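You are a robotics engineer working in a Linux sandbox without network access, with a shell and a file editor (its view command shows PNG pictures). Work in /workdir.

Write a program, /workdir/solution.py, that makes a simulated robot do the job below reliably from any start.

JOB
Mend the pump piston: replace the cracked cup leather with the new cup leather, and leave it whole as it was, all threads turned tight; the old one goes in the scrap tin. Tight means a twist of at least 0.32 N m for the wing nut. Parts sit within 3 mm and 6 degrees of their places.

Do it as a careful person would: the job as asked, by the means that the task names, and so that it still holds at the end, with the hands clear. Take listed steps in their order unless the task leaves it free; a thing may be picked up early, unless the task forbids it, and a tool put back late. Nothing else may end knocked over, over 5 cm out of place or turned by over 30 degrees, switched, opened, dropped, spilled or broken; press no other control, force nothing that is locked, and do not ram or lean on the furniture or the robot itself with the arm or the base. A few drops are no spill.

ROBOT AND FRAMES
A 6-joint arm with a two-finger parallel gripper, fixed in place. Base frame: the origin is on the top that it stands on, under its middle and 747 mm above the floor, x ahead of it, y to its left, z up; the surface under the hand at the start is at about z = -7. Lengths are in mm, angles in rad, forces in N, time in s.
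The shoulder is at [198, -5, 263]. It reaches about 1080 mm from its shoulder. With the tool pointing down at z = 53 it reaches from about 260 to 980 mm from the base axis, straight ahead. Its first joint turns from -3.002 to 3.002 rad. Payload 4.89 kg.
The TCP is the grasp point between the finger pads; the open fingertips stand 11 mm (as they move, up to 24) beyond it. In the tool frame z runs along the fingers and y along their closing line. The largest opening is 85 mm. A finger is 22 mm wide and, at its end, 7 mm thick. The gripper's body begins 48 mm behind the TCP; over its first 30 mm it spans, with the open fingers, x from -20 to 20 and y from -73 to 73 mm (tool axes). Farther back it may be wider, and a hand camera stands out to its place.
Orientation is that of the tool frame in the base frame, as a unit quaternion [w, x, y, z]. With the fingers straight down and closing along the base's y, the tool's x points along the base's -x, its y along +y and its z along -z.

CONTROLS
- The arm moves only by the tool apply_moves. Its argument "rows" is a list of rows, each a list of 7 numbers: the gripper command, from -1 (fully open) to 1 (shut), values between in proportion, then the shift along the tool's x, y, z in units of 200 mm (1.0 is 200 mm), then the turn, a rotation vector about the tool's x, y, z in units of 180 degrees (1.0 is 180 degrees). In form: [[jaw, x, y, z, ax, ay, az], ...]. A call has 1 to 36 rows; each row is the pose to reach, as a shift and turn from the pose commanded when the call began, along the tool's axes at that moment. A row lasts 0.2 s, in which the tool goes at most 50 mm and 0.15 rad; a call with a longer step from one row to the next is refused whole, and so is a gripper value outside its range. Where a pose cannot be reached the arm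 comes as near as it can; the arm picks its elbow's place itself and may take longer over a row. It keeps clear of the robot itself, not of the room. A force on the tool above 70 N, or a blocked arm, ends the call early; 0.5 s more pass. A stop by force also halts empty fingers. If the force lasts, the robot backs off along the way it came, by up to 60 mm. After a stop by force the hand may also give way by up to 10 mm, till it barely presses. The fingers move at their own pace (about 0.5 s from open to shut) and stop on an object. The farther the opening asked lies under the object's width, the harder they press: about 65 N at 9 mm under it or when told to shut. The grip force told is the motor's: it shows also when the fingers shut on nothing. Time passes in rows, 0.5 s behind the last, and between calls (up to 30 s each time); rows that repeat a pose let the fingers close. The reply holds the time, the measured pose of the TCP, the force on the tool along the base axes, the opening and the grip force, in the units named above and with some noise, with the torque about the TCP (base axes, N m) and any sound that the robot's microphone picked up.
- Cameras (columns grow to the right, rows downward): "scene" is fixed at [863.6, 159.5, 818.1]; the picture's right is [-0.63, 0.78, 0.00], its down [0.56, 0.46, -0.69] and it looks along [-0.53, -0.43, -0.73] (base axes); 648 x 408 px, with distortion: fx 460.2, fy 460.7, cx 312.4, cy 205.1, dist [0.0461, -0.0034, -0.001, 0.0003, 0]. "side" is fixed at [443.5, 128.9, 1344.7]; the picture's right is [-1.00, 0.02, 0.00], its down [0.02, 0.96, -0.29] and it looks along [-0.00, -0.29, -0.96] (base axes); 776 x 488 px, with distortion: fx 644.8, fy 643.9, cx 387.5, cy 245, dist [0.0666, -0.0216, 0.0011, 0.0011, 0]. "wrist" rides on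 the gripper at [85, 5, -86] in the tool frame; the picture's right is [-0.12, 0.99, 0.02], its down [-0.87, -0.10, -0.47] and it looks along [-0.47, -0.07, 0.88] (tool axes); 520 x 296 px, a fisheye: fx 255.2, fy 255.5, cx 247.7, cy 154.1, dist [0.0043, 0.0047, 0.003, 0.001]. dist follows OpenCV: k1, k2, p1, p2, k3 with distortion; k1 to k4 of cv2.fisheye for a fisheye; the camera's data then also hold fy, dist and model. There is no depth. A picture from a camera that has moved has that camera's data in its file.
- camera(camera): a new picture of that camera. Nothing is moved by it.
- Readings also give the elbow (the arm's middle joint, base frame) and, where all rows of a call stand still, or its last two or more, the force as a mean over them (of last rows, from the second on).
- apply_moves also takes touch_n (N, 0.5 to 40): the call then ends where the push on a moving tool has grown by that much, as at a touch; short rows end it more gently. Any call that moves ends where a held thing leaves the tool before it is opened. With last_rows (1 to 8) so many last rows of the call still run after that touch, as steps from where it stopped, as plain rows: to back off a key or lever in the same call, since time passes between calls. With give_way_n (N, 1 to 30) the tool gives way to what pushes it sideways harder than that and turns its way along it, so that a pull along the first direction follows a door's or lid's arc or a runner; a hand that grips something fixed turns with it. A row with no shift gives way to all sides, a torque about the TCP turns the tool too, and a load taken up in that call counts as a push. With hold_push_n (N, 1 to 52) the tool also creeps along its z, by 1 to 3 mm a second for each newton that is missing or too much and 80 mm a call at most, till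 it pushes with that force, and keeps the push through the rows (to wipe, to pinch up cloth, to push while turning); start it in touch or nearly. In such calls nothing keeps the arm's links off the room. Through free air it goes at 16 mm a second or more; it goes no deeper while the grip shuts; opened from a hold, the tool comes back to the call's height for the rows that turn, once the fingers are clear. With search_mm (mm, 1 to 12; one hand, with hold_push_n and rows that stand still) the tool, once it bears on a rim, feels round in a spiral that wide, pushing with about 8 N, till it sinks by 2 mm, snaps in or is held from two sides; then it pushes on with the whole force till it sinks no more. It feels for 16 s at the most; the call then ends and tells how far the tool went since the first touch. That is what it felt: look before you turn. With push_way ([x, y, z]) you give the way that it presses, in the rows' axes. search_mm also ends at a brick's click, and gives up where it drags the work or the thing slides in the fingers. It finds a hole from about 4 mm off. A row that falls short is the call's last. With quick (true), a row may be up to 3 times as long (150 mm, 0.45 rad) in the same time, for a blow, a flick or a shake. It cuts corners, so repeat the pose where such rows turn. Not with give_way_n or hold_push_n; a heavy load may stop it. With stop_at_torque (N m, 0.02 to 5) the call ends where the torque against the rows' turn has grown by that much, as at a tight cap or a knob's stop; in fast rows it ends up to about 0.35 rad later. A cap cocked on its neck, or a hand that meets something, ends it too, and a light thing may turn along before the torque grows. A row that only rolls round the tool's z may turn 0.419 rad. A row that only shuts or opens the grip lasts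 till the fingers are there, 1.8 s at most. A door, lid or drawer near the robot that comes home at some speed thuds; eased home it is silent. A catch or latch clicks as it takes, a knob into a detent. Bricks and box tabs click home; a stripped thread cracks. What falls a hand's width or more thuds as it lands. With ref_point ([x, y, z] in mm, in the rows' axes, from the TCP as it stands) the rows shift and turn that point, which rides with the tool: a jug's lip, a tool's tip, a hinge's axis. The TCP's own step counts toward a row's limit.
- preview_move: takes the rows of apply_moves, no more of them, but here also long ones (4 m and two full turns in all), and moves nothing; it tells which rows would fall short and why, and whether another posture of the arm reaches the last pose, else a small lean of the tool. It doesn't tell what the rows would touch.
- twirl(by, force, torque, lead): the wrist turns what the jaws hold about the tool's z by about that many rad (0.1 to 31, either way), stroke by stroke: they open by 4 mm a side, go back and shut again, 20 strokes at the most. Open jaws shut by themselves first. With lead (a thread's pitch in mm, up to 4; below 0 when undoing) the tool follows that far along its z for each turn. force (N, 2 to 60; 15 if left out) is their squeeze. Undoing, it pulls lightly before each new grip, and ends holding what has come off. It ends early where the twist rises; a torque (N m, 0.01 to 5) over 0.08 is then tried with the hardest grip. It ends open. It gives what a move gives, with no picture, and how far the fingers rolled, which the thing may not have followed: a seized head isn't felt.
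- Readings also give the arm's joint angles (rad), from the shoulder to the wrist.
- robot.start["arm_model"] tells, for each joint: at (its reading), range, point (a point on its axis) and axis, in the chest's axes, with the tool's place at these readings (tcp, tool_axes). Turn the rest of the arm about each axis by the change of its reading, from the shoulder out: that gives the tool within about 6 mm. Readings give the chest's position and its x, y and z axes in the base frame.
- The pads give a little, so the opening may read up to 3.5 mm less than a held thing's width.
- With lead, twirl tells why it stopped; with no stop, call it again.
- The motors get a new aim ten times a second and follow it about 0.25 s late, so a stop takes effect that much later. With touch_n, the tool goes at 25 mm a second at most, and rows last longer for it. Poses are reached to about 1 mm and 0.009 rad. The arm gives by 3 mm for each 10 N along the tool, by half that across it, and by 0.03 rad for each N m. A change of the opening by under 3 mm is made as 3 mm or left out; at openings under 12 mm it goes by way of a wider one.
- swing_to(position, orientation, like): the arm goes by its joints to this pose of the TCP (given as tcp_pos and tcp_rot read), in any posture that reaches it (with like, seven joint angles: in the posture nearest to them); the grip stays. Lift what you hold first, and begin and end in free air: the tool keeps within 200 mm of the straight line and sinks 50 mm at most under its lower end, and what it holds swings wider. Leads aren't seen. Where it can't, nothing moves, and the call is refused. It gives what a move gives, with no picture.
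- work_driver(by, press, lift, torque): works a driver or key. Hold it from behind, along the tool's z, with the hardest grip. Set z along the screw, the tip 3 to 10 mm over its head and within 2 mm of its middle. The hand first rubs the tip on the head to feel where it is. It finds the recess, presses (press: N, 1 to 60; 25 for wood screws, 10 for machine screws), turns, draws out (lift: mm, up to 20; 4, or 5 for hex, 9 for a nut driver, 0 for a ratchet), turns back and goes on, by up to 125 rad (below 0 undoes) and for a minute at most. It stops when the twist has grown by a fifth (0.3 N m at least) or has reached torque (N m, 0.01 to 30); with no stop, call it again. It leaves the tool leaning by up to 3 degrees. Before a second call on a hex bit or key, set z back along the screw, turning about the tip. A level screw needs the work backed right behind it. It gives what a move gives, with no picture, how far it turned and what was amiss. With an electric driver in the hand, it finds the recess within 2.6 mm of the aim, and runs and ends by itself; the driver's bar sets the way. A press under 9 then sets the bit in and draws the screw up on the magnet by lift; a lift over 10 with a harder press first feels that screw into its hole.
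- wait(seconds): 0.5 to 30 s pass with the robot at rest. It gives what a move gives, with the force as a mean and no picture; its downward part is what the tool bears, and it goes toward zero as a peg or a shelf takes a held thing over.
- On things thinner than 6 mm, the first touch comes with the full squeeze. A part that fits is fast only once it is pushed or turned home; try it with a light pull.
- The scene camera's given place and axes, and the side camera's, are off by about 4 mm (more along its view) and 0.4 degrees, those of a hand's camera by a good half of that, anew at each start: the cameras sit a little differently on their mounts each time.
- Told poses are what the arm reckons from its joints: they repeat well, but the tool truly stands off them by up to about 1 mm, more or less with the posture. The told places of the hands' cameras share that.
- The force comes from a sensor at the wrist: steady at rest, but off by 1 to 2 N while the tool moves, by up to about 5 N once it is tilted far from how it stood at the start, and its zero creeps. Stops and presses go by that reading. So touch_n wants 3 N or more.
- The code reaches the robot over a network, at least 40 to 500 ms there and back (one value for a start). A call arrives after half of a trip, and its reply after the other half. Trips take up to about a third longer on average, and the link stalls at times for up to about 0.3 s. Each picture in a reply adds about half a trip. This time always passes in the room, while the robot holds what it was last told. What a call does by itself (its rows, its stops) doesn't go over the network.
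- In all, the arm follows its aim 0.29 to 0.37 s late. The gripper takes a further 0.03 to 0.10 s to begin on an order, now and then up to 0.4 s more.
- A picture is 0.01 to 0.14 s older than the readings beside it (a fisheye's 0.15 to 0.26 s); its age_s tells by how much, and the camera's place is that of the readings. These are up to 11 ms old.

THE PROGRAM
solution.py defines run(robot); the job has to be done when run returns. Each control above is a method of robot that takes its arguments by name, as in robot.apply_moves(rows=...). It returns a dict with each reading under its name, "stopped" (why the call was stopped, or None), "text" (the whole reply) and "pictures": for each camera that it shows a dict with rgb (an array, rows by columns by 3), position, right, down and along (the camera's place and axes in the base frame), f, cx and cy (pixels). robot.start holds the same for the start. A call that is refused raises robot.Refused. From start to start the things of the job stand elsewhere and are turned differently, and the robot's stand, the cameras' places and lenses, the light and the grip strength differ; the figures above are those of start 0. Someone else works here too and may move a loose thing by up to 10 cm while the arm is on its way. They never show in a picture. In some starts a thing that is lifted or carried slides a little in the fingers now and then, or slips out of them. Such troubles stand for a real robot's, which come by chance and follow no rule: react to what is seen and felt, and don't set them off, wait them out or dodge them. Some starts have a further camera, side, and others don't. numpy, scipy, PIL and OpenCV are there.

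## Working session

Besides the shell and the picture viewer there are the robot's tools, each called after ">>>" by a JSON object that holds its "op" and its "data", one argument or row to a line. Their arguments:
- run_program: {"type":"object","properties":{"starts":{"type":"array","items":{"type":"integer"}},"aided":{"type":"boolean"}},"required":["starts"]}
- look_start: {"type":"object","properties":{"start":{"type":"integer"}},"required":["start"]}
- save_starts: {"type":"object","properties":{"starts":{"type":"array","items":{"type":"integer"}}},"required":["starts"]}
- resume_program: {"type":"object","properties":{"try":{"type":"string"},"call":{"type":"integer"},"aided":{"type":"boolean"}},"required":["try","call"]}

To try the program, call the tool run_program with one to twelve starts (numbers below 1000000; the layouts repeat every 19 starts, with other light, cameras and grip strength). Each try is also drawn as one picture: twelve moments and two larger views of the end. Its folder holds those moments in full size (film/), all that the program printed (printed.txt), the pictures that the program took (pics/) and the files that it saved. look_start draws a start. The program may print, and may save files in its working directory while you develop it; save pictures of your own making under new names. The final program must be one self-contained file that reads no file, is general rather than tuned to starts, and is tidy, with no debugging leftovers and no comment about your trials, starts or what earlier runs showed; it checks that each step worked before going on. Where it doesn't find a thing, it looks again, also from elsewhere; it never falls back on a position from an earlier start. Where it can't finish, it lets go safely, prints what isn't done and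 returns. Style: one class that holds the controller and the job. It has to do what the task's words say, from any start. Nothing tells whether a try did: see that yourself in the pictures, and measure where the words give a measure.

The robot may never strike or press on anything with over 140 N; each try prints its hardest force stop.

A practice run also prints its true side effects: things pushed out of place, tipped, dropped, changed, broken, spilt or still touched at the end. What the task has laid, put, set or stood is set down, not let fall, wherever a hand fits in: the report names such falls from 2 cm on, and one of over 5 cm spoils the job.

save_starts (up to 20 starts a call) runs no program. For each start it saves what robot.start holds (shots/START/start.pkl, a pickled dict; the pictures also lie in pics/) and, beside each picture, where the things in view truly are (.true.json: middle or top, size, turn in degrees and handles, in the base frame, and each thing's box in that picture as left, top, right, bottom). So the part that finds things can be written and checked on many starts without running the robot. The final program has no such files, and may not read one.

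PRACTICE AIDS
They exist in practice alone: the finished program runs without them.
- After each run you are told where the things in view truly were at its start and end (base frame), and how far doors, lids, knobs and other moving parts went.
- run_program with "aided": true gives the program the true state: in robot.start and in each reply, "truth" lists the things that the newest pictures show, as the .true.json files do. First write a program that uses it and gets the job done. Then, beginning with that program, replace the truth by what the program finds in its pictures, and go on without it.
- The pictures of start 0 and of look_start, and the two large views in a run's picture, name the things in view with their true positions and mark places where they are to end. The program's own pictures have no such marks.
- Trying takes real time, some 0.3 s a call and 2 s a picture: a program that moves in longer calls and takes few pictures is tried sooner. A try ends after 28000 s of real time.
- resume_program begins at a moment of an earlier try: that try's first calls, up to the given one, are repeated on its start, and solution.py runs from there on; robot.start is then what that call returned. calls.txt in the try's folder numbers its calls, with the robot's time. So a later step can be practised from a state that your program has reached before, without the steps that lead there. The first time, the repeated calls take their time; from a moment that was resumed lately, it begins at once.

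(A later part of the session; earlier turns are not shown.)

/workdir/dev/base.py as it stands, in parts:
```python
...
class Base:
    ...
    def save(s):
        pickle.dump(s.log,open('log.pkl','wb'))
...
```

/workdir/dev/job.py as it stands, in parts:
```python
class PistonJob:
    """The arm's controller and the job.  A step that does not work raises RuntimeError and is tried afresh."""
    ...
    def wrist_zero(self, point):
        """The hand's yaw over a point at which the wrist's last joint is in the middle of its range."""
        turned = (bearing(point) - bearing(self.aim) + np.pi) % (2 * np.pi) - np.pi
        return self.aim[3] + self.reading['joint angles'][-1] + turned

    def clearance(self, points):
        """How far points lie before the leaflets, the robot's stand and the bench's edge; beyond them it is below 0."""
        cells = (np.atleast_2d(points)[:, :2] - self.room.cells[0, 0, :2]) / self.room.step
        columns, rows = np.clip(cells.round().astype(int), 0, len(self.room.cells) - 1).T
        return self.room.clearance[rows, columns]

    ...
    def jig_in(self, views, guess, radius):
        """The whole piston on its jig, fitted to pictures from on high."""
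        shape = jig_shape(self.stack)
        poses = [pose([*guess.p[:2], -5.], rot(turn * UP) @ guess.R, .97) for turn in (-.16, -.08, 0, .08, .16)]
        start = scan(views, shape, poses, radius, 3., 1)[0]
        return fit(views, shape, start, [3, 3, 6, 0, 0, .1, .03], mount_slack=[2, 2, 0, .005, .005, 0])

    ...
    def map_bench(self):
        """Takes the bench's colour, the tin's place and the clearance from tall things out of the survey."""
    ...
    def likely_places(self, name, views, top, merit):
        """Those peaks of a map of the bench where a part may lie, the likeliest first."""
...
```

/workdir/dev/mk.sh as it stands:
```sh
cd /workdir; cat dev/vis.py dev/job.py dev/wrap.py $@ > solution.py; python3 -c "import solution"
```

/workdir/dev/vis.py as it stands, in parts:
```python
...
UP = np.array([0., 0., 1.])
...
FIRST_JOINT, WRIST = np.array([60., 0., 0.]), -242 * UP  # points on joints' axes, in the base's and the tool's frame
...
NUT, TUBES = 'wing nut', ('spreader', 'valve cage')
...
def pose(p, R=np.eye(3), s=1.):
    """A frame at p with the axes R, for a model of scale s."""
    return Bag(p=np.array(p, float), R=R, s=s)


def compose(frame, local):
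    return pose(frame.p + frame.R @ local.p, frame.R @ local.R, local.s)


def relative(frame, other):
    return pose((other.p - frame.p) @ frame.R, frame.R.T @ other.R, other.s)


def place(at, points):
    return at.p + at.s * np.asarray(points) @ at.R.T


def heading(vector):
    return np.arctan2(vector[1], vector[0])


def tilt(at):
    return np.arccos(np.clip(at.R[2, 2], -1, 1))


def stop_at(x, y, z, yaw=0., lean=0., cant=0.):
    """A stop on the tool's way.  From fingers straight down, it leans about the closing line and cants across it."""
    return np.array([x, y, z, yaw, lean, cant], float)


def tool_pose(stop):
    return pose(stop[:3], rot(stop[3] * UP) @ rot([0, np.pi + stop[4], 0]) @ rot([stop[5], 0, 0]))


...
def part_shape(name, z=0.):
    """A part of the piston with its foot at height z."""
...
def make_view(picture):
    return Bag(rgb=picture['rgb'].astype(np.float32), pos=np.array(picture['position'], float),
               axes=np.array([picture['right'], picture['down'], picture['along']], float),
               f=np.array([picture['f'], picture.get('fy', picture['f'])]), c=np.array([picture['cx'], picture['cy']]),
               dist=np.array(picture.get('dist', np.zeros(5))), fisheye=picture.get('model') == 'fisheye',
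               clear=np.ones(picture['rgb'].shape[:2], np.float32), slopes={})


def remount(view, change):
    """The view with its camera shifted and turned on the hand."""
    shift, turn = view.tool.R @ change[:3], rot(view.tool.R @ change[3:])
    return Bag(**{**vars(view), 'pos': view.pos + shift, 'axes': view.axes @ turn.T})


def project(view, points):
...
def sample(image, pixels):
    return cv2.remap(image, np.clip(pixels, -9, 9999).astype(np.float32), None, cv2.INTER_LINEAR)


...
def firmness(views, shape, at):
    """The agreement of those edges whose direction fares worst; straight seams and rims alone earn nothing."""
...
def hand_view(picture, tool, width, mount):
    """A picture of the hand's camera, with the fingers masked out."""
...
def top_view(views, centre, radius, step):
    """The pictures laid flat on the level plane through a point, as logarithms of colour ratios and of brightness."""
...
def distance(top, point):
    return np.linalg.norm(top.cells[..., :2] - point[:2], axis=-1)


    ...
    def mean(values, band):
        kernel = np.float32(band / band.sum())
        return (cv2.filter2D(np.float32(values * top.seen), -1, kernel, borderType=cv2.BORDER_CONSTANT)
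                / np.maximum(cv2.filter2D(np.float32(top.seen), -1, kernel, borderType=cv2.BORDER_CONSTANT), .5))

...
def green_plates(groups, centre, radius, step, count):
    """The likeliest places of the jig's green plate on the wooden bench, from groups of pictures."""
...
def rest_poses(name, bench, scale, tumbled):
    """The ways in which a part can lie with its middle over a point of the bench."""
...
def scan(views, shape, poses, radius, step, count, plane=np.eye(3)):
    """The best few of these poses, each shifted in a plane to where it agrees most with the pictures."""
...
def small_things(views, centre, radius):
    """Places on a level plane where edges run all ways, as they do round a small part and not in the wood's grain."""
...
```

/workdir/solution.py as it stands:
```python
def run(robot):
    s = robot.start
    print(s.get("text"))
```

```bash
cd /workdir && cat > dev/t28.py <<'E'
import sys, json, pickle, glob
sys.path.insert(0, '/workdir/dev')
import numpy as np
from PIL import Image
src = open('/workdir/dev/vis.py').read() + open('/workdir/dev/job.py').read()
def log(*a): pass
exec(src)
L = pickle.load(open('/workdir/runs/087_start1046/log.pkl', 'rb'))
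e = L[0]; w, x, y, z = e['rot']; T = pose(e['tcp'], Rotation.from_quat([x, y, z, w]).as_matrix())
def campose(p): return pose(p['position'], np.array([p['right'], p['down'], p['along']]).T)
C2T = relative(campose(e['pic']), T)
st = pickle.load(open('/workdir/runs/087_start1046/state_18.pkl', 'rb'))
print(sorted(glob.glob('/workdir/runs/085_start1046/pics/0[0-3]*wrist.png')))
def load(n):
    p = json.load(open('/workdir/runs/085_start1046/pics/%03d_wrist.json' % n)); p['rgb'] = np.array(Image.open('/workdir/runs/085_start1046/pics/%03d_wrist.png' % n).convert('RGB'))
    return hand_view(p, compose(campose(p), C2T), 85., st['mount'])
job = PistonJob.__new__(PistonJob)
for k, v in st.items(): setattr(job, k, v)
for v in job.survey: v.rgb = v.rgb.astype(np.float32); v.clear = v.clear.astype(np.float32)
def show():
    job.lying = {}
    job.map_bench()
    top, merit = small_things(job.survey, job.jig.p + 15 * UP, 460)
    pl = job.likely_places('new leather', job.survey, top, merit)
    for p in pl[:4]:
        at = scan(job.survey, part_shape('new leather'), [a for z in (0, 9) for a in rest_poses('new leather', np.array([*p[:2], job.jig.p[2] + z]), job.jig.s, False) if tilt(a) < .01], 5, 2.5, 1)[0]
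        print(p.round(), round(at.score, 2), round(firmness(job.survey, part_shape('new leather'), at), 2), job.clearance(p), [round(float(sample(v.clear, project(v, p[None, None]))[0, 0]), 1) for v in job.survey])
show()
ns = [int(f[-13:-10]) for f in sorted(glob.glob('/workdir/runs/085_start1046/pics/0[0-3]*wrist.png'))]
print(ns, [json.load(open('/workdir/runs/085_start1046/pics/%03d_wrist.json' % n))['position'] for n in ns])
job.survey = [load(n) for n in ns[1:5]]
show()
Image.fromarray(np.uint8(np.vstack([np.hstack([v.rgb for v in job.survey[:2]]), np.hstack([v.rgb for v in job.survey[2:]])]))).save('/workdir/my/s1046.png')
E
python3 dev/t28.py; head -40 runs/085_start1046/calls.txt
```

```text
['/workdir/runs/085_start1046/pics/000_wrist.png', '/workdir/runs/085_start1046/pics/005_wrist.png', '/workdir/runs/085_start1046/pics/007_wrist.png', '/workdir/runs/085_start1046/pics/010_wrist.png', '/workdir/runs/085_start1046/pics/012_wrist.png', '/workdir/runs/085_start1046/pics/015_wrist.png', '/workdir/runs/085_start1046/pics/017_wrist.png', '/workdir/runs/085_start1046/pics/020_wrist.png', '/workdir/runs/085_start1046/pics/022_wrist.png', '/workdir/runs/085_start1046/pics/025_wrist.png', '/workdir/runs/085_start1046/pics/027_wrist.png']
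[331. 124.   7.] 0.3 0.13 [178.98447] [1.0, 0.0, 0.0, 1.0]
[ 11. 251.   7.] 0.19 -0.14 [15.] [1.0, 0.0, 0.0, 1.0]
[ 601. -274.    7.] 0.17 0.08 [153.99997] [0.0, 1.0, 1.0, 1.0]
[606. 109.   7.] 0.15 0.08 [-14.] [1.0, 0.0, 1.0, 1.0]
[0, 5, 7, 10, 12, 15, 17, 20, 22, 25, 27] [[200.3, -385.6, 367.0], [478.0, -223.8, 482.7], [433.7, -127.9, 482.6], [337.6, -172.8, 482.4], [381.9, -268.4, 482.2], [439.3, -261.4, 283.2], [343.5, -216.9, 283.1], [388.3, -121.3, 282.5], [484.0, -166.5, 282.7], [426.8, -118.3, 281.3], [400.4, -265.4, 281.0]]
[561. 166.   7.] 0.2 0.07 [-24.984497] [1.0, 0.0, 1.0, 1.0]
[ 21. 256.   7.] 0.19 -0.04 [7.] [0.0, 0.0, 0.0, 1.0]
[ 601. -274.    7.] 0.18 0.08 [153.99997] [0.0, 1.0, 1.0, 1.0]
[846. 259.   7.] 0.15 0.03 [24.984497] [0.0, 0.0, 1.0, 0.0]
1 3.1 s apply_moves
2 9.0 s apply_moves
3 11.0 s apply_moves
4 11.3 s camera
5 13.6 s apply_moves
6 14.0 s camera
7 16.3 s apply_moves
8 16.6 s camera
9 18.9 s apply_moves
10 19.2 s camera
11 22.9 s apply_moves
12 23.2 s camera
13 25.5 s apply_moves
14 25.7 s camera
15 28.0 s apply_moves
16 28.3 s camera
17 30.6 s apply_moves
18 30.9 s camera
19 41.6 s apply_moves
20 41.9 s camera
21 45.0 s apply_moves
22 45.3 s camera
23 49.7 s apply_moves
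24 53.9 s apply_moves
25 55.4 s apply_moves
26 57.1 s apply_moves
27 59.6 s apply_moves
28 61.4 s apply_moves
29 63.0 s apply_moves
30 64.5 s apply_moves
31 66.1 s apply_moves
32 67.7 s apply_moves
33 70.6 s apply_moves
34 72.2 s apply_moves
35 74.8 s apply_moves
36 76.4 s apply_moves
37 76.7 s camera
38 79.8 s apply_moves
39 80.2 s camera
40 83.7 s apply_moves
```

```bash
cd /workdir && cp dev/final_v4.py solution.py && ls my/s1046.png
```

```text
my/s1046.png
```

View /workdir/my/s1046.png

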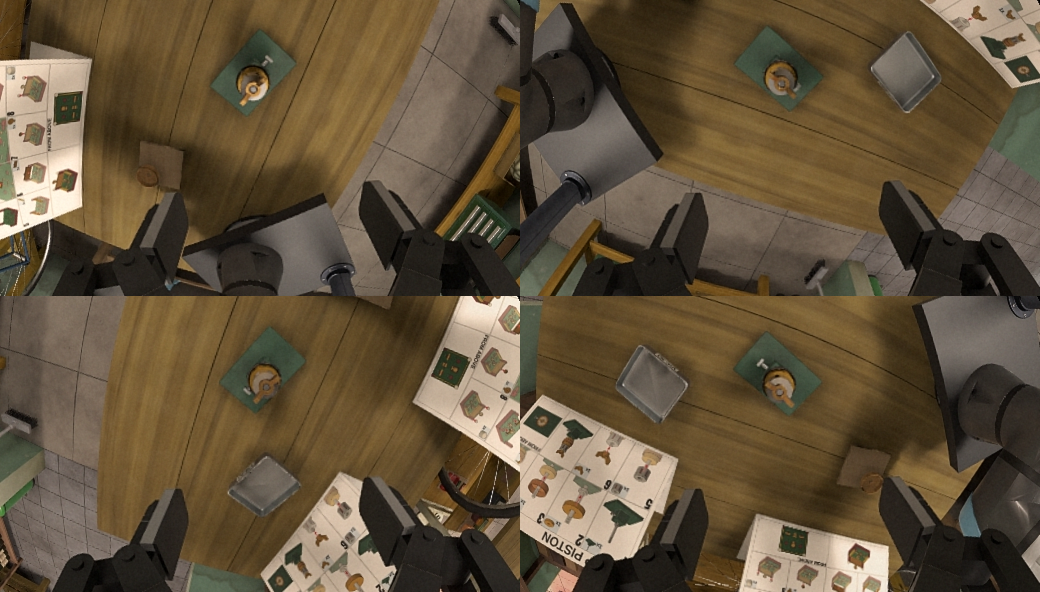

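```bash
cd /workdir && ls shots | wc -l; ls shots | head -3; ls shots/1 shots/1/pics; python3 - <<'E'
import json,glob
d=json.load(open(glob.glob('/workdir/shots/1/pics/*scene.true.json')[0]))
print(type(d)); print([ (t['name'],t.get('centre')) for t in (d['things'] if isinstance(d,dict) else d)])
for s in (1,20,39,58):
    for f in glob.glob('/workdir/shots/%d/pics/*scene.true.json'%s):
        d=json.load(open(f)); print(s,[(t['name'],t.get('centre')) for t in (d['things'] if isinstance(d,dict) else d) if t['name'] in('cup leather','piston jig')])
E
ls -d runs/* | wc -l; for d in runs/*; do n=$(ls $d/pics 2>/dev/null | grep -c "wrist.png"); [ $n -ge 9 ] && [ -f $d/pics/000_scene.png ] && echo -n "$(basename $d) "; done; df -h /workdir | tail -1
```

```text
57
0
1
10
shots/1:
pics
start.pkl

shots/1/pics:
000_scene.json
000_scene.png
000_scene.true.json
000_side.json
000_side.png
000_side.true.json
000_wrist.json
000_wrist.png
000_wrist.true.json
<class 'dict'>
[('piston jig', [414.0, -192.0, 68.0]), ('piston plate', [414.0, -192.0, 71.0]), ('cup leather', [329.0, 123.0, 8.0]), ('brass spreader', [414.0, -192.0, 93.0]), ('valve cage', [414.0, -192.0, 120.0]), ('wing nut', [414.0, -192.0, 147.0]), ('cracked cup leather', [414.0, -192.0, 84.0]), ('scrap tin', None), ('scrap tin', [643.0, -302.0, 6.0])]
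1 [('piston jig', [414.0, -192.0, 68.0]), ('cup leather', [329.0, 123.0, 8.0])]
20 [('piston jig', [414.0, -192.0, 68.0]), ('cup leather', [329.0, 123.0, 8.0])]
39 [('piston jig', [414.0, -192.0, 68.0]), ('cup leather', [329.0, 123.0, 8.0])]
222
002_start0 016_start57 016_start58 016_start59 016_start60 016_start61 016_start62 016_start63 016_start64 016_start65 016_start66 017_start67 017_start68 017_start69 017_start70 017_start71 017_start72 017_start73 017_start74 017_start75 018_start76 018_start77 019_start78 019_start79 019_start80 019_start81 019_start82 019_start83 019_start84 019_start85 019_start86 019_start87 019_start88 019_start92 020_start78 020_start79 020_start81 020_start85 027_start79 027_start83 027_start85 027_start86 027_start87 027_start88 030_start83 030_start85 030_start87 032_start95 032_start96 032_start97 032_start98 033_start100 033_start101 033_start102 033_start103 033_start104 033_start105 033_start106 033_start99 035_start102 035_start99 043_start103 043_start107 043_start108 043_start109 043_start110 043_start111 043_start112 043_start113 050_start114 050_start115 050_start116 050_start117 050_start118 050_start119 050_start120 050_start121 052_start1007 052_start1008 052_start1009 052_start1010 052_start1011 052_start1012 052_start1013 052_start1014 052_start1015 052_start1016 059_start1017 059_start1018 059_start1019 059_start1020 059_start1021 059_start1022 059_start1023 059_start1024 059_start1025 059_start1026 060_start1020 060_start1023 060_start1024 067_start1020 067_start1023 067_start122 067_start123 067_start124 067_start125 067_start126 067_start127 071_start128 071_start129 071_start130 071_start131 072_start132 072_start133 072_start134 072_start135 072_start136 072_start137 072_start138 072_start139 072_start140 072_start141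 072_start142 072_start143 076_start1027 076_start1028 076_start1029 076_start1030 076_start1031 076_start1032 076_start1033 076_start1034 076_start1035 076_start1036 079_start1037 079_start1038 079_start1039 079_start1040 079_start1041 079_start1042 079_start1043 079_start1044 079_start1045 079_start1055 080_start1037 085_start1046 085_start1047 085_start1048 085_start1049 085_start1050 085_start1051 085_start1052 085_start1053 085_start1054 085_start1056 087_start1046 /dev/vda        252G   13G   69G  16% /
```

```bash
cd /workdir && cat > dev/t29.py <<'E'
# cache the surveys of all whole tries
import sys, json, pickle, glob, os, re
import numpy as np
from PIL import Image
def log(*a): pass
exec(open('/workdir/dev/vis.py').read() + open('/workdir/dev/job.py').read())
truth = {}
for s in range(57):
    for f in glob.glob('/workdir/shots/%d/pics/*.true.json' % s):
        for t in json.load(open(f))['things']:
            if 'centre' in t: truth.setdefault(s % 19, {}).setdefault(t['name'], t['centre'])
def pic(f):
    p = json.load(open(f[:-4] + '.json')); p['rgb'] = np.array(Image.open(f).convert('RGB')); return p
def tool_of(p):
    # the tool is upright; its yaw follows from the camera's offset
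    return p
out = []
part = int(sys.argv[1])
dirs = [d for d in sorted(glob.glob('/workdir/runs/*')) if os.path.exists(d + '/pics/000_scene.png') and len(glob.glob(d + '/pics/*wrist.png')) >= 9 and int(os.path.basename(d)[:3]) >= 19]
for d in dirs[part::2]:
    start = int(d.split('start')[1])
    fs = sorted(glob.glob(d + '/pics/*wrist.png'))[1:]
    zs = [json.load(open(f[:-4] + '.json'))['position'][2] for f in fs]
    k = next(i for i, z in enumerate(zs) if z < 400)
    if k < 4: continue
    pics = [pic(f) for f in fs[k - 4:k]]
    c = np.mean([p['position'] for p in pics], axis=0)
    if max(abs(np.linalg.norm(p['position'] - c) - 76) for p in pics) > 25: print('odd', d); continue
    views = []
    for p in pics:
        off = np.array(p['position']) - c
        # two estimates of the tool's x: the camera's offset
        yaw = heading(off) - np.pi
        views.append((p, [c[0], c[1], 400., yaw]))
    out.append(dict(run=os.path.basename(d), start=start, views=views, truth=truth[start % 19], fixed=[pic(f) for f in glob.glob(d + '/pics/000_s*.png')], w0=pic(d + '/pics/000_wrist.png')))
pickle.dump(out, open('/tmp/surv%d.pkl' % part, 'wb'))
print(len(out), [k for k in truth if 'cup leather' not in truth[k]])
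E
python3 dev/t29.py 0 & python3 dev/t29.py 1; wait; python3 - <<'E'
import pickle, numpy as np, glob
from scipy.spatial.transform import Rotation
for s in range(0,57,4):
    st=pickle.load(open('/workdir/shots/%d/start.pkl'%s,'rb')); w,x,y,z=st['tcp_rot']; R=Rotation.from_quat([x,y,z,w]).as_matrix()
    print(s, st['tcp_pos'], st['tcp_rot'], ((np.array(st['pictures']['wrist']['position'])-st['tcp_pos'])@R).round())
E
```

```text
67 []
67 []
0 [180.6, -415.3, 355.2] [0.0, -0.001, 1.0, 0.0] [ 85.   5. -85.]
4 [396.4, -334.4, 332.7] [0.001, -0.001, 1.0, -0.001] [ 80.   2. -86.]
8 [-166.7, 535.3, 334.0] [0.0, 0.0, 1.0, 0.0] [ 83.  -5. -84.]
12 [411.7, -208.4, 384.5] [-0.002, 0.0, 1.0, -0.001] [ 77.  -3. -84.]
16 [544.5, -269.3, 285.4] [0.0, 0.0, 1.0, 0.0] [ 77.  -5. -85.]
20 [510.9, 226.2, 305.2] [0.001, 0.0, 1.0, 0.0] [ 81.   2. -80.]
24 [218.7, -515.8, 337.8] [0.0, 0.0, 1.0, 0.0] [ 84.  -0. -86.]
28 [413.5, -397.2, 328.0] [0.0, -0.001, 1.0, 0.0] [ 77.   0. -82.]
32 [363.1, -327.3, 332.4] [0.0, 0.0, 1.0, 0.0] [ 76.   1. -81.]
36 [539.6, -168.6, 329.9] [0.0, -0.001, 1.0, 0.0] [ 83.   4. -83.]
40 [575.1, 158.7, 312.9] [-0.001, 0.0, 1.0, 0.0] [ 85.   6. -86.]
44 [542.3, -34.4, 295.2] [0.0, -0.001, 1.0, -0.001] [ 81.  -0. -79.]
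48 [239.9, -372.3, 339.5] [0.0, 0.0, 1.0, 0.0] [ 79.   3. -82.]
52 [321.1, -406.2, 355.3] [0.0, -0.001, 1.0, 0.0] [ 82.   3. -82.]
56 [525.9, 209.1, 290.7] [0.0, 0.0, 1.0, 0.0] [ 81.  -3. -85.]
```

```bash
cd /workdir && cat > dev/t30.py <<'E'
import sys, pickle, time
import numpy as np
def log(*a): pass
exec(open('/workdir/dev/vis.py').read() + open('/workdir/dev/job.py').read())
def jobs(part):
    import os
    data = pickle.load(open('/tmp/surv%d.pkl' % part, 'rb'))
    cf = '/tmp/jigs%d.pkl' % part
    jigs = pickle.load(open(cf, 'rb')) if os.path.exists(cf) else {}
    for d in data:
        ax = lambda p: np.array([p['right'], p['down'], p['along']]).T
        C = ax(d['w0']).T @ tool_pose(stop_at(0, 0, 0)).R
        job = PistonJob.__new__(PistonJob)
        job.stack = ['old leather', 'spreader', 'valve cage', NUT]; job.lying = {}; job.fallen = set()
        job.survey = [hand_view(p, pose(s[:3], ax(p) @ C), 85., np.zeros(6)) for p, s in d['views']]
        if d['run'] not in jigs:
            guess = green_plates([job.survey], np.array([*d['truth']['piston jig'][:2], 6.]), 200, 4., 1)[0]
            jigs[d['run']] = job.jig_in(job.survey, guess, 18)
        job.jig = jigs[d['run']]
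        job.survey = [remount(v, job.jig.mount) for v in job.survey]
        job.fixed = [make_view(p) for p in d['fixed']]
        job.map_bench()
        yield d, job
    pickle.dump(jigs, open(cf, 'wb'))
if __name__ == '__main__':
    cv2.setNumThreads(1)
    for d, job in jobs(int(sys.argv[1])):
        T = np.array(d['truth']['cup leather'])
        top, merit = small_things(job.survey, job.jig.p + 15 * UP, 460)
        pl = job.likely_places('new leather', job.survey, top, merit)
        ds = [np.linalg.norm((p - T)[:2]) for p in pl]
        rank = next((i for i, x in enumerate(ds) if x < 25), None)
        if rank != 0: print(d['run'], d['start'] % 19, rank, len(pl), round(merit[distance(top, T) < 25].max() / merit.max(), 2), flush=True)
E
export OMP_NUM_THREADS=1 OPENBLAS_NUM_THREADS=1; time (timeout 560 python3 dev/t30.py 0 & timeout 560 python3 dev/t30.py 1; wait)
```

```text
085_start1046 1 12 20 0.6
real	3m27.841s
user	6m1.999s
sys	0m1.381s
```

```bash
cd /workdir && cat > dev/t31.py <<'E'
import sys
exec(open('/workdir/dev/t30.py').read().split("if __name__")[0])
cv2.setNumThreads(1)
res = []
name = 'new leather'
for d, job in jobs(int(sys.argv[1])):
    T = np.array(d['truth']['cup leather'])
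    top, merit = small_things(job.survey, job.jig.p + 15 * UP, 460)
    pl = job.likely_places(name, job.survey, top, merit)
    rows = []
    tv = top_view(job.survey, job.jig.p + 18 * UP, 460, 2.5)
    for p in pl:
        poses = [a for z in (0, 9) for a in rest_poses(name, np.array([*p[:2], job.jig.p[2] + z]), job.jig.s, False)[:1]]
        at = scan(job.survey, part_shape(name), poses, 2.5, 2.5, 1)[0]
        fx = [scan([v], part_shape(name), [at], 10, 2.5, 1)[0].score for v in job.fixed]
        each = [scan([v], part_shape(name), [at], 7.5, 2.5, 1)[0].score for v in job.survey if sample(v.clear, project(v, p[None, None]))[0, 0] > .5]
        r = distance(tv, p)
        red = np.median(tv.red[r < 22]) - np.median(tv.red[(abs(r - 55) < 20)]) if (r < 22).any() else 0
        rows.append(dict(true=np.linalg.norm((p - T)[:2]) < 25, p=p, score=at.score, fx=fx, each=each, red=red, clear=job.clearance(p)[0], tin=np.linalg.norm((p - job.tin.p)[:2])))
    res.append((d['run'], rows))
pickle.dump(res, open('/tmp/rank%s.pkl' % sys.argv[1], 'wb'))
E
export OMP_NUM_THREADS=1 OPENBLAS_NUM_THREADS=1; time (timeout 570 python3 dev/t31.py 0 & timeout 570 python3 dev/t31.py 1; wait)
```

```text
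real	3m7.368s
user	5m0.888s
sys	0m1.451s
```

```bash
cd /workdir && python3 - <<'E'
import pickle, numpy as np
R = pickle.load(open('/tmp/rank0.pkl','rb')) + pickle.load(open('/tmp/rank1.pkl','rb'))
def ev(tag, f):
    m = []
    for run, rows in R:
        t = max(f(r) for r in rows if r['true']); o = sorted((f(r) for r in rows if not r['true']), reverse=True)
        m.append((round(float(t - o[0]), 2), sum(x > t for x in o), run[-9:]))
    m.sort(); print(tag, np.median([x[0] for x in m]), [(a, int(b), c) for a, b, c in m[:5]])
ev('score', lambda r: r['score'])
ev('+fx', lambda r: .5 * r['score'] + .5 * np.mean(r['fx']))
ev('+fxmax', lambda r: .5 * r['score'] + .5 * np.max(r['fx']))
ev('+red', lambda r: r['score'] + np.clip(r['red'], 0, .1))
ev('+clear', lambda r: r['score'] + .1 * np.clip(r['clear'] / 60, 0, 1))
ev('each', lambda r: np.mean(r['each']) if r['each'] else 0)
for run, rows in R:
    if run == '085_start1046':
        for r in rows[:14]: print(r['true'], r['p'].round(), round(r['score'],2), np.round(r['fx'],2), np.round(r['each'],2), round(r['red'],2), round(r['clear']), round(r['tin']))
print(np.percentile([r['clear'] for _, rows in R for r in rows if r['true']], [0, 5, 50]))
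E
```

```text
score 0.295 [(-0.12, 11, 'start1046'), (0.08, 0, 'start1046'), (0.1, 0, '_start115'), (0.1, 0, '_start134'), (0.1, 0, 'start1052')]
+fx 0.32 [(0.11, 0, 'start1014'), (0.11, 0, 'start1046'), (0.15, 0, '2_start96'), (0.15, 0, '_start118'), (0.15, 0, 'start1008')]
+fxmax 0.35 [(0.12, 0, 'start1046'), (0.14, 0, '_start130'), (0.15, 0, 'start1014'), (0.17, 0, 'start1008'), (0.21, 0, '2_start96')]
+red 0.335 [(-0.13, 4, 'start1046'), (0.08, 0, 'start1046'), (0.13, 0, '_start134'), (0.16, 0, '9_start92'), (0.16, 0, 'start1027')]
+clear 0.32 [(-0.09, 9, 'start1046'), (0.1, 0, '_start115'), (0.11, 0, '2_start96'), (0.12, 0, 'start1019'), (0.12, 0, 'start1046')]
each 0.28500000000000003 [(0.01, 0, 'start1046'), (0.05, 0, 'start1046'), (0.1, 0, '_start134'), (0.13, 0, '9_start88'), (0.13, 0, 'start1019')]
False [ 21. 253.   9.] 0.21 [0.05 0.06] [0.26 0.19] 0.18 -5 834
False [861. -19.  -0.] 0.2 [0.06 0.03] [0.18] 0.05 7 357
False [561. 166.   9.] 0.21 [0.12 0.23] [0.19 0.21 0.24] -0.1 -25 475
False [ 601. -274.    9.] 0.18 [0.17 0.18] [0.18 0.17 0.21] -0.14 154 51
False [849. 261.   9.] 0.15 [-0.06  0.  ] [0.15] 0.0 28 599
False [ 721. -142.    9.] 0.13 [0.07 0.16] [0.16 0.15] -0.13 -21 178
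False [606. 106.   9.] 0.14 [0.14 0.15] [0.14 0.13 0.19] -0.13 -14 409
False [ 426. -184.    9.] 0.12 [0.14 0.38] [0.06 0.11 0.27 0.29] 0.2 283 247
False [ 661. -254.    9.] 0.12 [0.11 0.11] [0.15 0.13 0.12] -0.16 95 51
False [ 624. -352.    9.] 0.1 [0.16 0.12] [0.14 0.12 0.1 ] -0.16 186 54
False [854. 113.   9.] 0.08 [0.02 0.04] [0.08] 0.07 138 465
False [ 371. -147.   -0.] 0.08 [0.1  0.13] [0.17 0.08 0.07 0.09] -0.37 280 313
True [326. 116.  -0.] 0.09 [0.35 0.66] [0.25 0.23] 0.1 189 525
False [ 436. -137.    9.] 0.07 [0.03 0.02] [0.12 0.11 0.1  0.07] -0.26 265 265
[149.92248535 164.07982635 218.45348358]
```

```bash
cd /workdir && cat > dev/x21.py <<'E'

def _dev(job):
    import re
    robot = job.robot._r
    shown = False
    for h in (-1.2, -.8, -.4, 0., .4, .7, 1., 1.4, 1.8):
        line = 'h%.1f' % h
        for z in (25, 90, 200, 300, 400):
            line += ' | z%d' % z
            for dy in (-2.36, -.79, .79, 2.36):
                far = stop_at(500 * np.cos(h), 500 * np.sin(h), 330)
                yaw = job.wrist_zero(far) + dy - .1
                h0 = heading(job.aim)
                stops = [stop_at(500 * np.cos(a), 500 * np.sin(a), 330, y) for a, y in np.linspace([h0, job.aim[3]], [h, yaw], 6)]
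                radii = np.r_[500, np.arange(440, 195, -10)]
                stops += [stop_at(r * np.cos(h), r * np.sin(h), z, job.wrist_zero(stop_at(r * np.cos(h), r * np.sin(h), 0)) + dy) for r in radii]
                rows = []
                for stop in stops:
                    step = relative(job.told, tool_pose(stop))
                    rows.append([-1.] + [float(v) for v in (*step.p / 200, *Rotation.from_matrix(step.R).as_rotvec() / np.pi)])
                try:
                    t = robot.preview_move(rows=rows)['text']
                except robot.Refused as e:
                    line += ' R'; 
                    if not shown: print(e); shown = True
                    continue
                m = re.search(r'rows? (\d+)', t)
                if m and not shown: print(t[:500]); shown = True
                line += ' %s' % ((radii[int(m.group(1)) - 7] if int(m.group(1)) > 6 else 'arc') if m and 'short' in t else '-')
        print(line)
E
sh dev/mk.sh dev/x21.py
```

```text
(no output)
```

>>> {"op": "run_program", "data": {
  "starts": [1046],
  "aided": true
}}

```text
start 1046: the program ran to its end; ended at 55 s after 180 calls; force stops 0; side effects: none; picture: runs/089_start1046/film.png
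truly, at the start (base frame, mm): piston jig middle [414.0, -192.0, 68.0], turned -69.0 degrees; piston plate middle [414.0, -192.0, 71.0], turned -69.0 degrees; cup leather middle [329.0, 123.0, 8.0], turned 133.0 degrees; brass spreader middle [414.0, -192.0, 93.0], turned -69.0 degrees; valve cage middle [414.0, -192.0, 120.0], turned -69.0 degrees; wing nut middle [414.0, -192.0, 147.0], turned -69.0 degrees; cracked cup leather middle [414.0, -192.0, 84.0], turned -69.0 degrees; scrap tin top [643.0, -302.0, -5.0], turned -70.0 degrees
truly, at the end (base frame, mm): piston jig middle [414.0, -192.0, 68.0], turned -69.0 degrees; piston plate middle [414.0, -192.0, 71.0], turned -69.0 degrees; cup leather middle [329.0, 123.0, 8.0], turned 133.0 degrees; brass spreader middle [414.0, -192.0, 93.0], turned -69.0 degrees; valve cage middle [414.0, -192.0, 120.0], turned -69.0 degrees; wing nut middle [414.0, -192.0, 147.0], turned -69.0 degrees; cracked cup leather middle [414.0, -192.0, 84.0], turned -69.0 degrees; scrap tin top [643.0, -302.0, -5.0], turned -70.0 degrees
would fall short: row 5, 6, 7, 8, 9, 10, 11, 12, 13, 14, 15, 16, 17, 18, 19, 20, 21, 22, 23, 24, 25, 26, 27, 28, 29, 30, 31, 32 (row 5: joint 6 at its end (1 is at the shoulder); short by 9.0 mm and 1.501 rad; no clear posture reaches the last pose from here)
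h-1.2 | z25 arc 300 290 300 | z90 arc 280 280 280 | z200 arc 200 200 200 | z300 arc - - - | z400 arc - - -
h-0.8 | z25 arc 310 310 310 | z90 arc 300 300 300 | z200 arc 220 220 220 | z300 arc 210 210 210 | z400 arc - - -
h-0.4 | z25 arc 330 330 330 | z90 arc 320 320 320 | z200 arc 240 240 240 | z300 arc 230 230 230 | z400 arc - - -
h0.0 | z25 340 340 340 340 | z90 320 320 320 320 | z200 250 250 250 240 | z300 240 230 230 230 | z400 240 - - -
h0.4 | z25 330 330 330 330 | z90 320 320 320 320 | z200 240 240 240 240 | z300 230 230 230 230 | z400 - - - -
h0.7 | z25 320 320 320 320 | z90 300 300 300 300 | z200 230 230 230 230 | z300 220 220 220 210 | z400 - - - -
h1.0 | z25 300 300 300 500 | z90 290 290 290 500 | z200 340 340 340 500 | z300 390 390 390 500 | z400 410 410 410 500
h1.4 | z25 280 280 280 arc | z90 260 260 260 arc | z200 320 320 320 arc | z300 370 370 370 arc | z400 390 390 390 arc
h1.8 | z25 260 260 260 arc | z90 240 240 240 arc | z200 340 340 340 arc | z300 400 400 400 arc | z400 420 420 420 arc
```

```bash
cd /workdir && cat > dev/x21.py <<'E'

def _dev(job):
    import re
    robot = job.robot._r
    def at(r, h, z, dy=0., lean=0.):
        # the wrist point at r from the first joint and z + 242 high
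        s = stop_at(60 + r * np.cos(h), r * np.sin(h), z)
        s[3] = job.wrist_zero(s) + dy; s[4] = lean
        s[:3] += s[:3] + 242 * UP - place(tool_pose(s), WRIST)
        return s
    for h, dy, lean in ((0., .5, 0.), (-.9, .5, 0.), (0., 1.57, .5), (0., -1.57, .5), (0., 0., .5), (0., 0., -.5)):
        line = 'h%.1f dy%.1f lean%.1f:' % (h, dy, lean)
        for z in (0, 25, 60, 90, 120, 150, 175, 200, 250, 300, 400):
            h0 = heading(job.aim)
            far = at(500, h, 330, dy)
            stops = [stop_at(500 * np.cos(a), 500 * np.sin(a), 330, y) for a, y in np.linspace([h0, job.aim[3]], [h, far[3]], 3)[1:]]
            radii = np.r_[450, np.arange(320, 159, -5)]
            stops += [at(r, h, z, dy, lean) for r in radii]
            rows = []
            for stop in stops:
                step = relative(job.told, tool_pose(stop))
                rows.append([-1.] + [float(v) for v in (*step.p / 200, *Rotation.from_matrix(step.R).as_rotvec() / np.pi)])
            t = robot.preview_move(rows=rows)['text']
            m = re.search(r'\(row (\d+): (.*?); short by ([\d.]+)', t)
            line += ' z%d %s' % (z, '%d+%s%s' % (radii[int(m.group(1)) - 3], m.group(3)[:-2], '' if 'body' in m.group(2) else m.group(2)[-14:]) if m else '-')
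        print(line, 'tcp r %.0f' % np.hypot(*(at(300, h, 0, dy, lean)[:2] - [60, 0])))
E
sh dev/mk.sh dev/x21.py
```

```text
(no output)
```

>>> {"op": "run_program", "data": {
  "starts": [1046,3],
  "aided": true
}}

```text
start 1046: the program ran to its end; ended at 20 s after 66 calls; force stops 0; side effects: none; picture: runs/090_start1046/film.png
truly, at the start (base frame, mm): piston jig middle [414.0, -192.0, 68.0], turned -69.0 degrees; piston plate middle [414.0, -192.0, 71.0], turned -69.0 degrees; cup leather middle [329.0, 123.0, 8.0], turned 133.0 degrees; brass spreader middle [414.0, -192.0, 93.0], turned -69.0 degrees; valve cage middle [414.0, -192.0, 120.0], turned -69.0 degrees; wing nut middle [414.0, -192.0, 147.0], turned -69.0 degrees; cracked cup leather middle [414.0, -192.0, 84.0], turned -69.0 degrees; scrap tin top [643.0, -302.0, -5.0], turned -70.0 degrees
truly, at the end (base frame, mm): piston jig middle [414.0, -192.0, 68.0], turned -69.0 degrees; piston plate middle [414.0, -192.0, 71.0], turned -69.0 degrees; cup leather middle [329.0, 123.0, 8.0], turned 133.0 degrees; brass spreader middle [414.0, -192.0, 93.0], turned -69.0 degrees; valve cage middle [414.0, -192.0, 120.0], turned -69.0 degrees; wing nut middle [414.0, -192.0, 147.0], turned -69.0 degrees; cracked cup leather middle [414.0, -192.0, 84.0], turned -69.0 degrees; scrap tin top [643.0, -302.0, -5.0], turned -70.0 degrees
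h0.0 dy0.5 lean0.0: z0 280+4 z25 280+4 z60 270+6 z90 265+4 z120 250+5 z150 225+3 z175 210+4 z200 205+4 z250 170+8 z300 170+4 z400 - tcp r 300
h-0.9 dy0.5 lean0.0: z0 280+4 z25 280+4 z60 270+6 z90 265+4 z120 250+4 z150 225+3 z175 210+4 z200 205+4 z250 170+8 z300 170+4 z400 - tcp r 300
h0.0 dy1.6 lean0.5: z0 280+5 z25 280+4 z60 270+8 z90 265+5 z120 250+6 z150 225+4 z175 200+7 z200 200+8 z250 195+5 z300 180+4 z400 - tcp r 269
h0.0 dy-1.6 lean0.5: z0 280+4 z25 280+3 z60 270+5 z90 260+7 z120 250+3 z150 220+6 z175 180+5 z200 170+7 z250 - z300 - z400 - tcp r 367
h0.0 dy0.0 lean0.5: z0 265+7 z25 260+7 z60 260+7 z90 265+7 z120 270+3 z150 260+7 z175 245+7 z200 235+6 z250 240+6 z300 210+6 z400 - tcp r 203
h0.0 dy0.0 lean-0.5: z0 265+9 z25 260+7 z60 265+8 z90 270+4 z120 260+9 z150 245+8 z175 235+3 z200 210+8 z250 - z300 - z400 - tcp r 407

start 3: the program ran to its end; ended at 25 s after 66 calls; force stops 0; side effects: none; picture: runs/090_start3/film.png
truly, at the start (base frame, mm): piston jig middle [230.0, -489.0, 77.0], turned -165.0 degrees; piston plate middle [230.0, -489.0, 81.0], turned -165.0 degrees; cup leather middle [267.0, -243.0, 17.0], turned -55.0 degrees; brass spreader middle [230.0, -489.0, 102.0], turned -165.0 degrees; valve cage middle [230.0, -489.0, 130.0], turned -165.0 degrees; wing nut middle [230.0, -489.0, 157.0], turned -165.0 degrees; cracked cup leather middle [230.0, -489.0, 93.0], turned -165.0 degrees; scrap tin top [223.0, -736.0, 3.0], turned -118.0 degrees
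truly, at the end (base frame, mm): piston jig middle [230.0, -489.0, 77.0], turned -165.0 degrees; piston plate middle [230.0, -489.0, 81.0], turned -165.0 degrees; cup leather middle [267.0, -243.0, 17.0], turned -55.0 degrees; brass spreader middle [230.0, -489.0, 102.0], turned -165.0 degrees; valve cage middle [230.0, -489.0, 130.0], turned -165.0 degrees; wing nut middle [230.0, -489.0, 157.0], turned -165.0 degrees; cracked cup leather middle [230.0, -489.0, 93.0], turned -165.0 degrees; scrap tin top [223.0, -736.0, 3.0], turned -118.0 degrees
h0.0 dy0.5 lean0.0: z0 165+587 z25 165+587 z60 165+587 z90 165+587 z120 165+587 z150 165+587 z175 165+587 z200 165+587 z250 165+587 z300 165+587 z400 165+587 tcp r 300
h-0.9 dy0.5 lean0.0: z0 165+375 z25 165+375 z60 165+375 z90 165+375 z120 165+375 z150 165+375 z175 165+375 z200 165+375 z250 165+375 z300 165+375 z400 165+375 tcp r 300
h0.0 dy1.6 lean0.5: z0 165+587 z25 165+587 z60 165+587 z90 165+587 z120 165+587 z150 165+587 z175 165+587 z200 165+587 z250 165+587 z300 165+587 z400 165+587 tcp r 269
h0.0 dy-1.6 lean0.5: z0 165+587 z25 165+587 z60 165+587 z90 165+587 z120 165+587 z150 165+587 z175 165+587 z200 165+587 z250 165+587 z300 165+587 z400 165+587 tcp r 367
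h0.0 dy0.0 lean0.5: z0 165+587 z25 165+587 z60 165+587 z90 165+587 z120 165+587 z150 165+587 z175 165+587 z200 165+587 z250 165+587 z300 165+587 z400 165+587 tcp r 203
h0.0 dy0.0 lean-0.5: z0 165+587 z25 165+587 z60 165+587 z90 165+587 z120 165+587 z150 165+587 z175 165+587 z200 165+587 z250 165+587 z300 165+587 z400 165+587 tcp r 407
```

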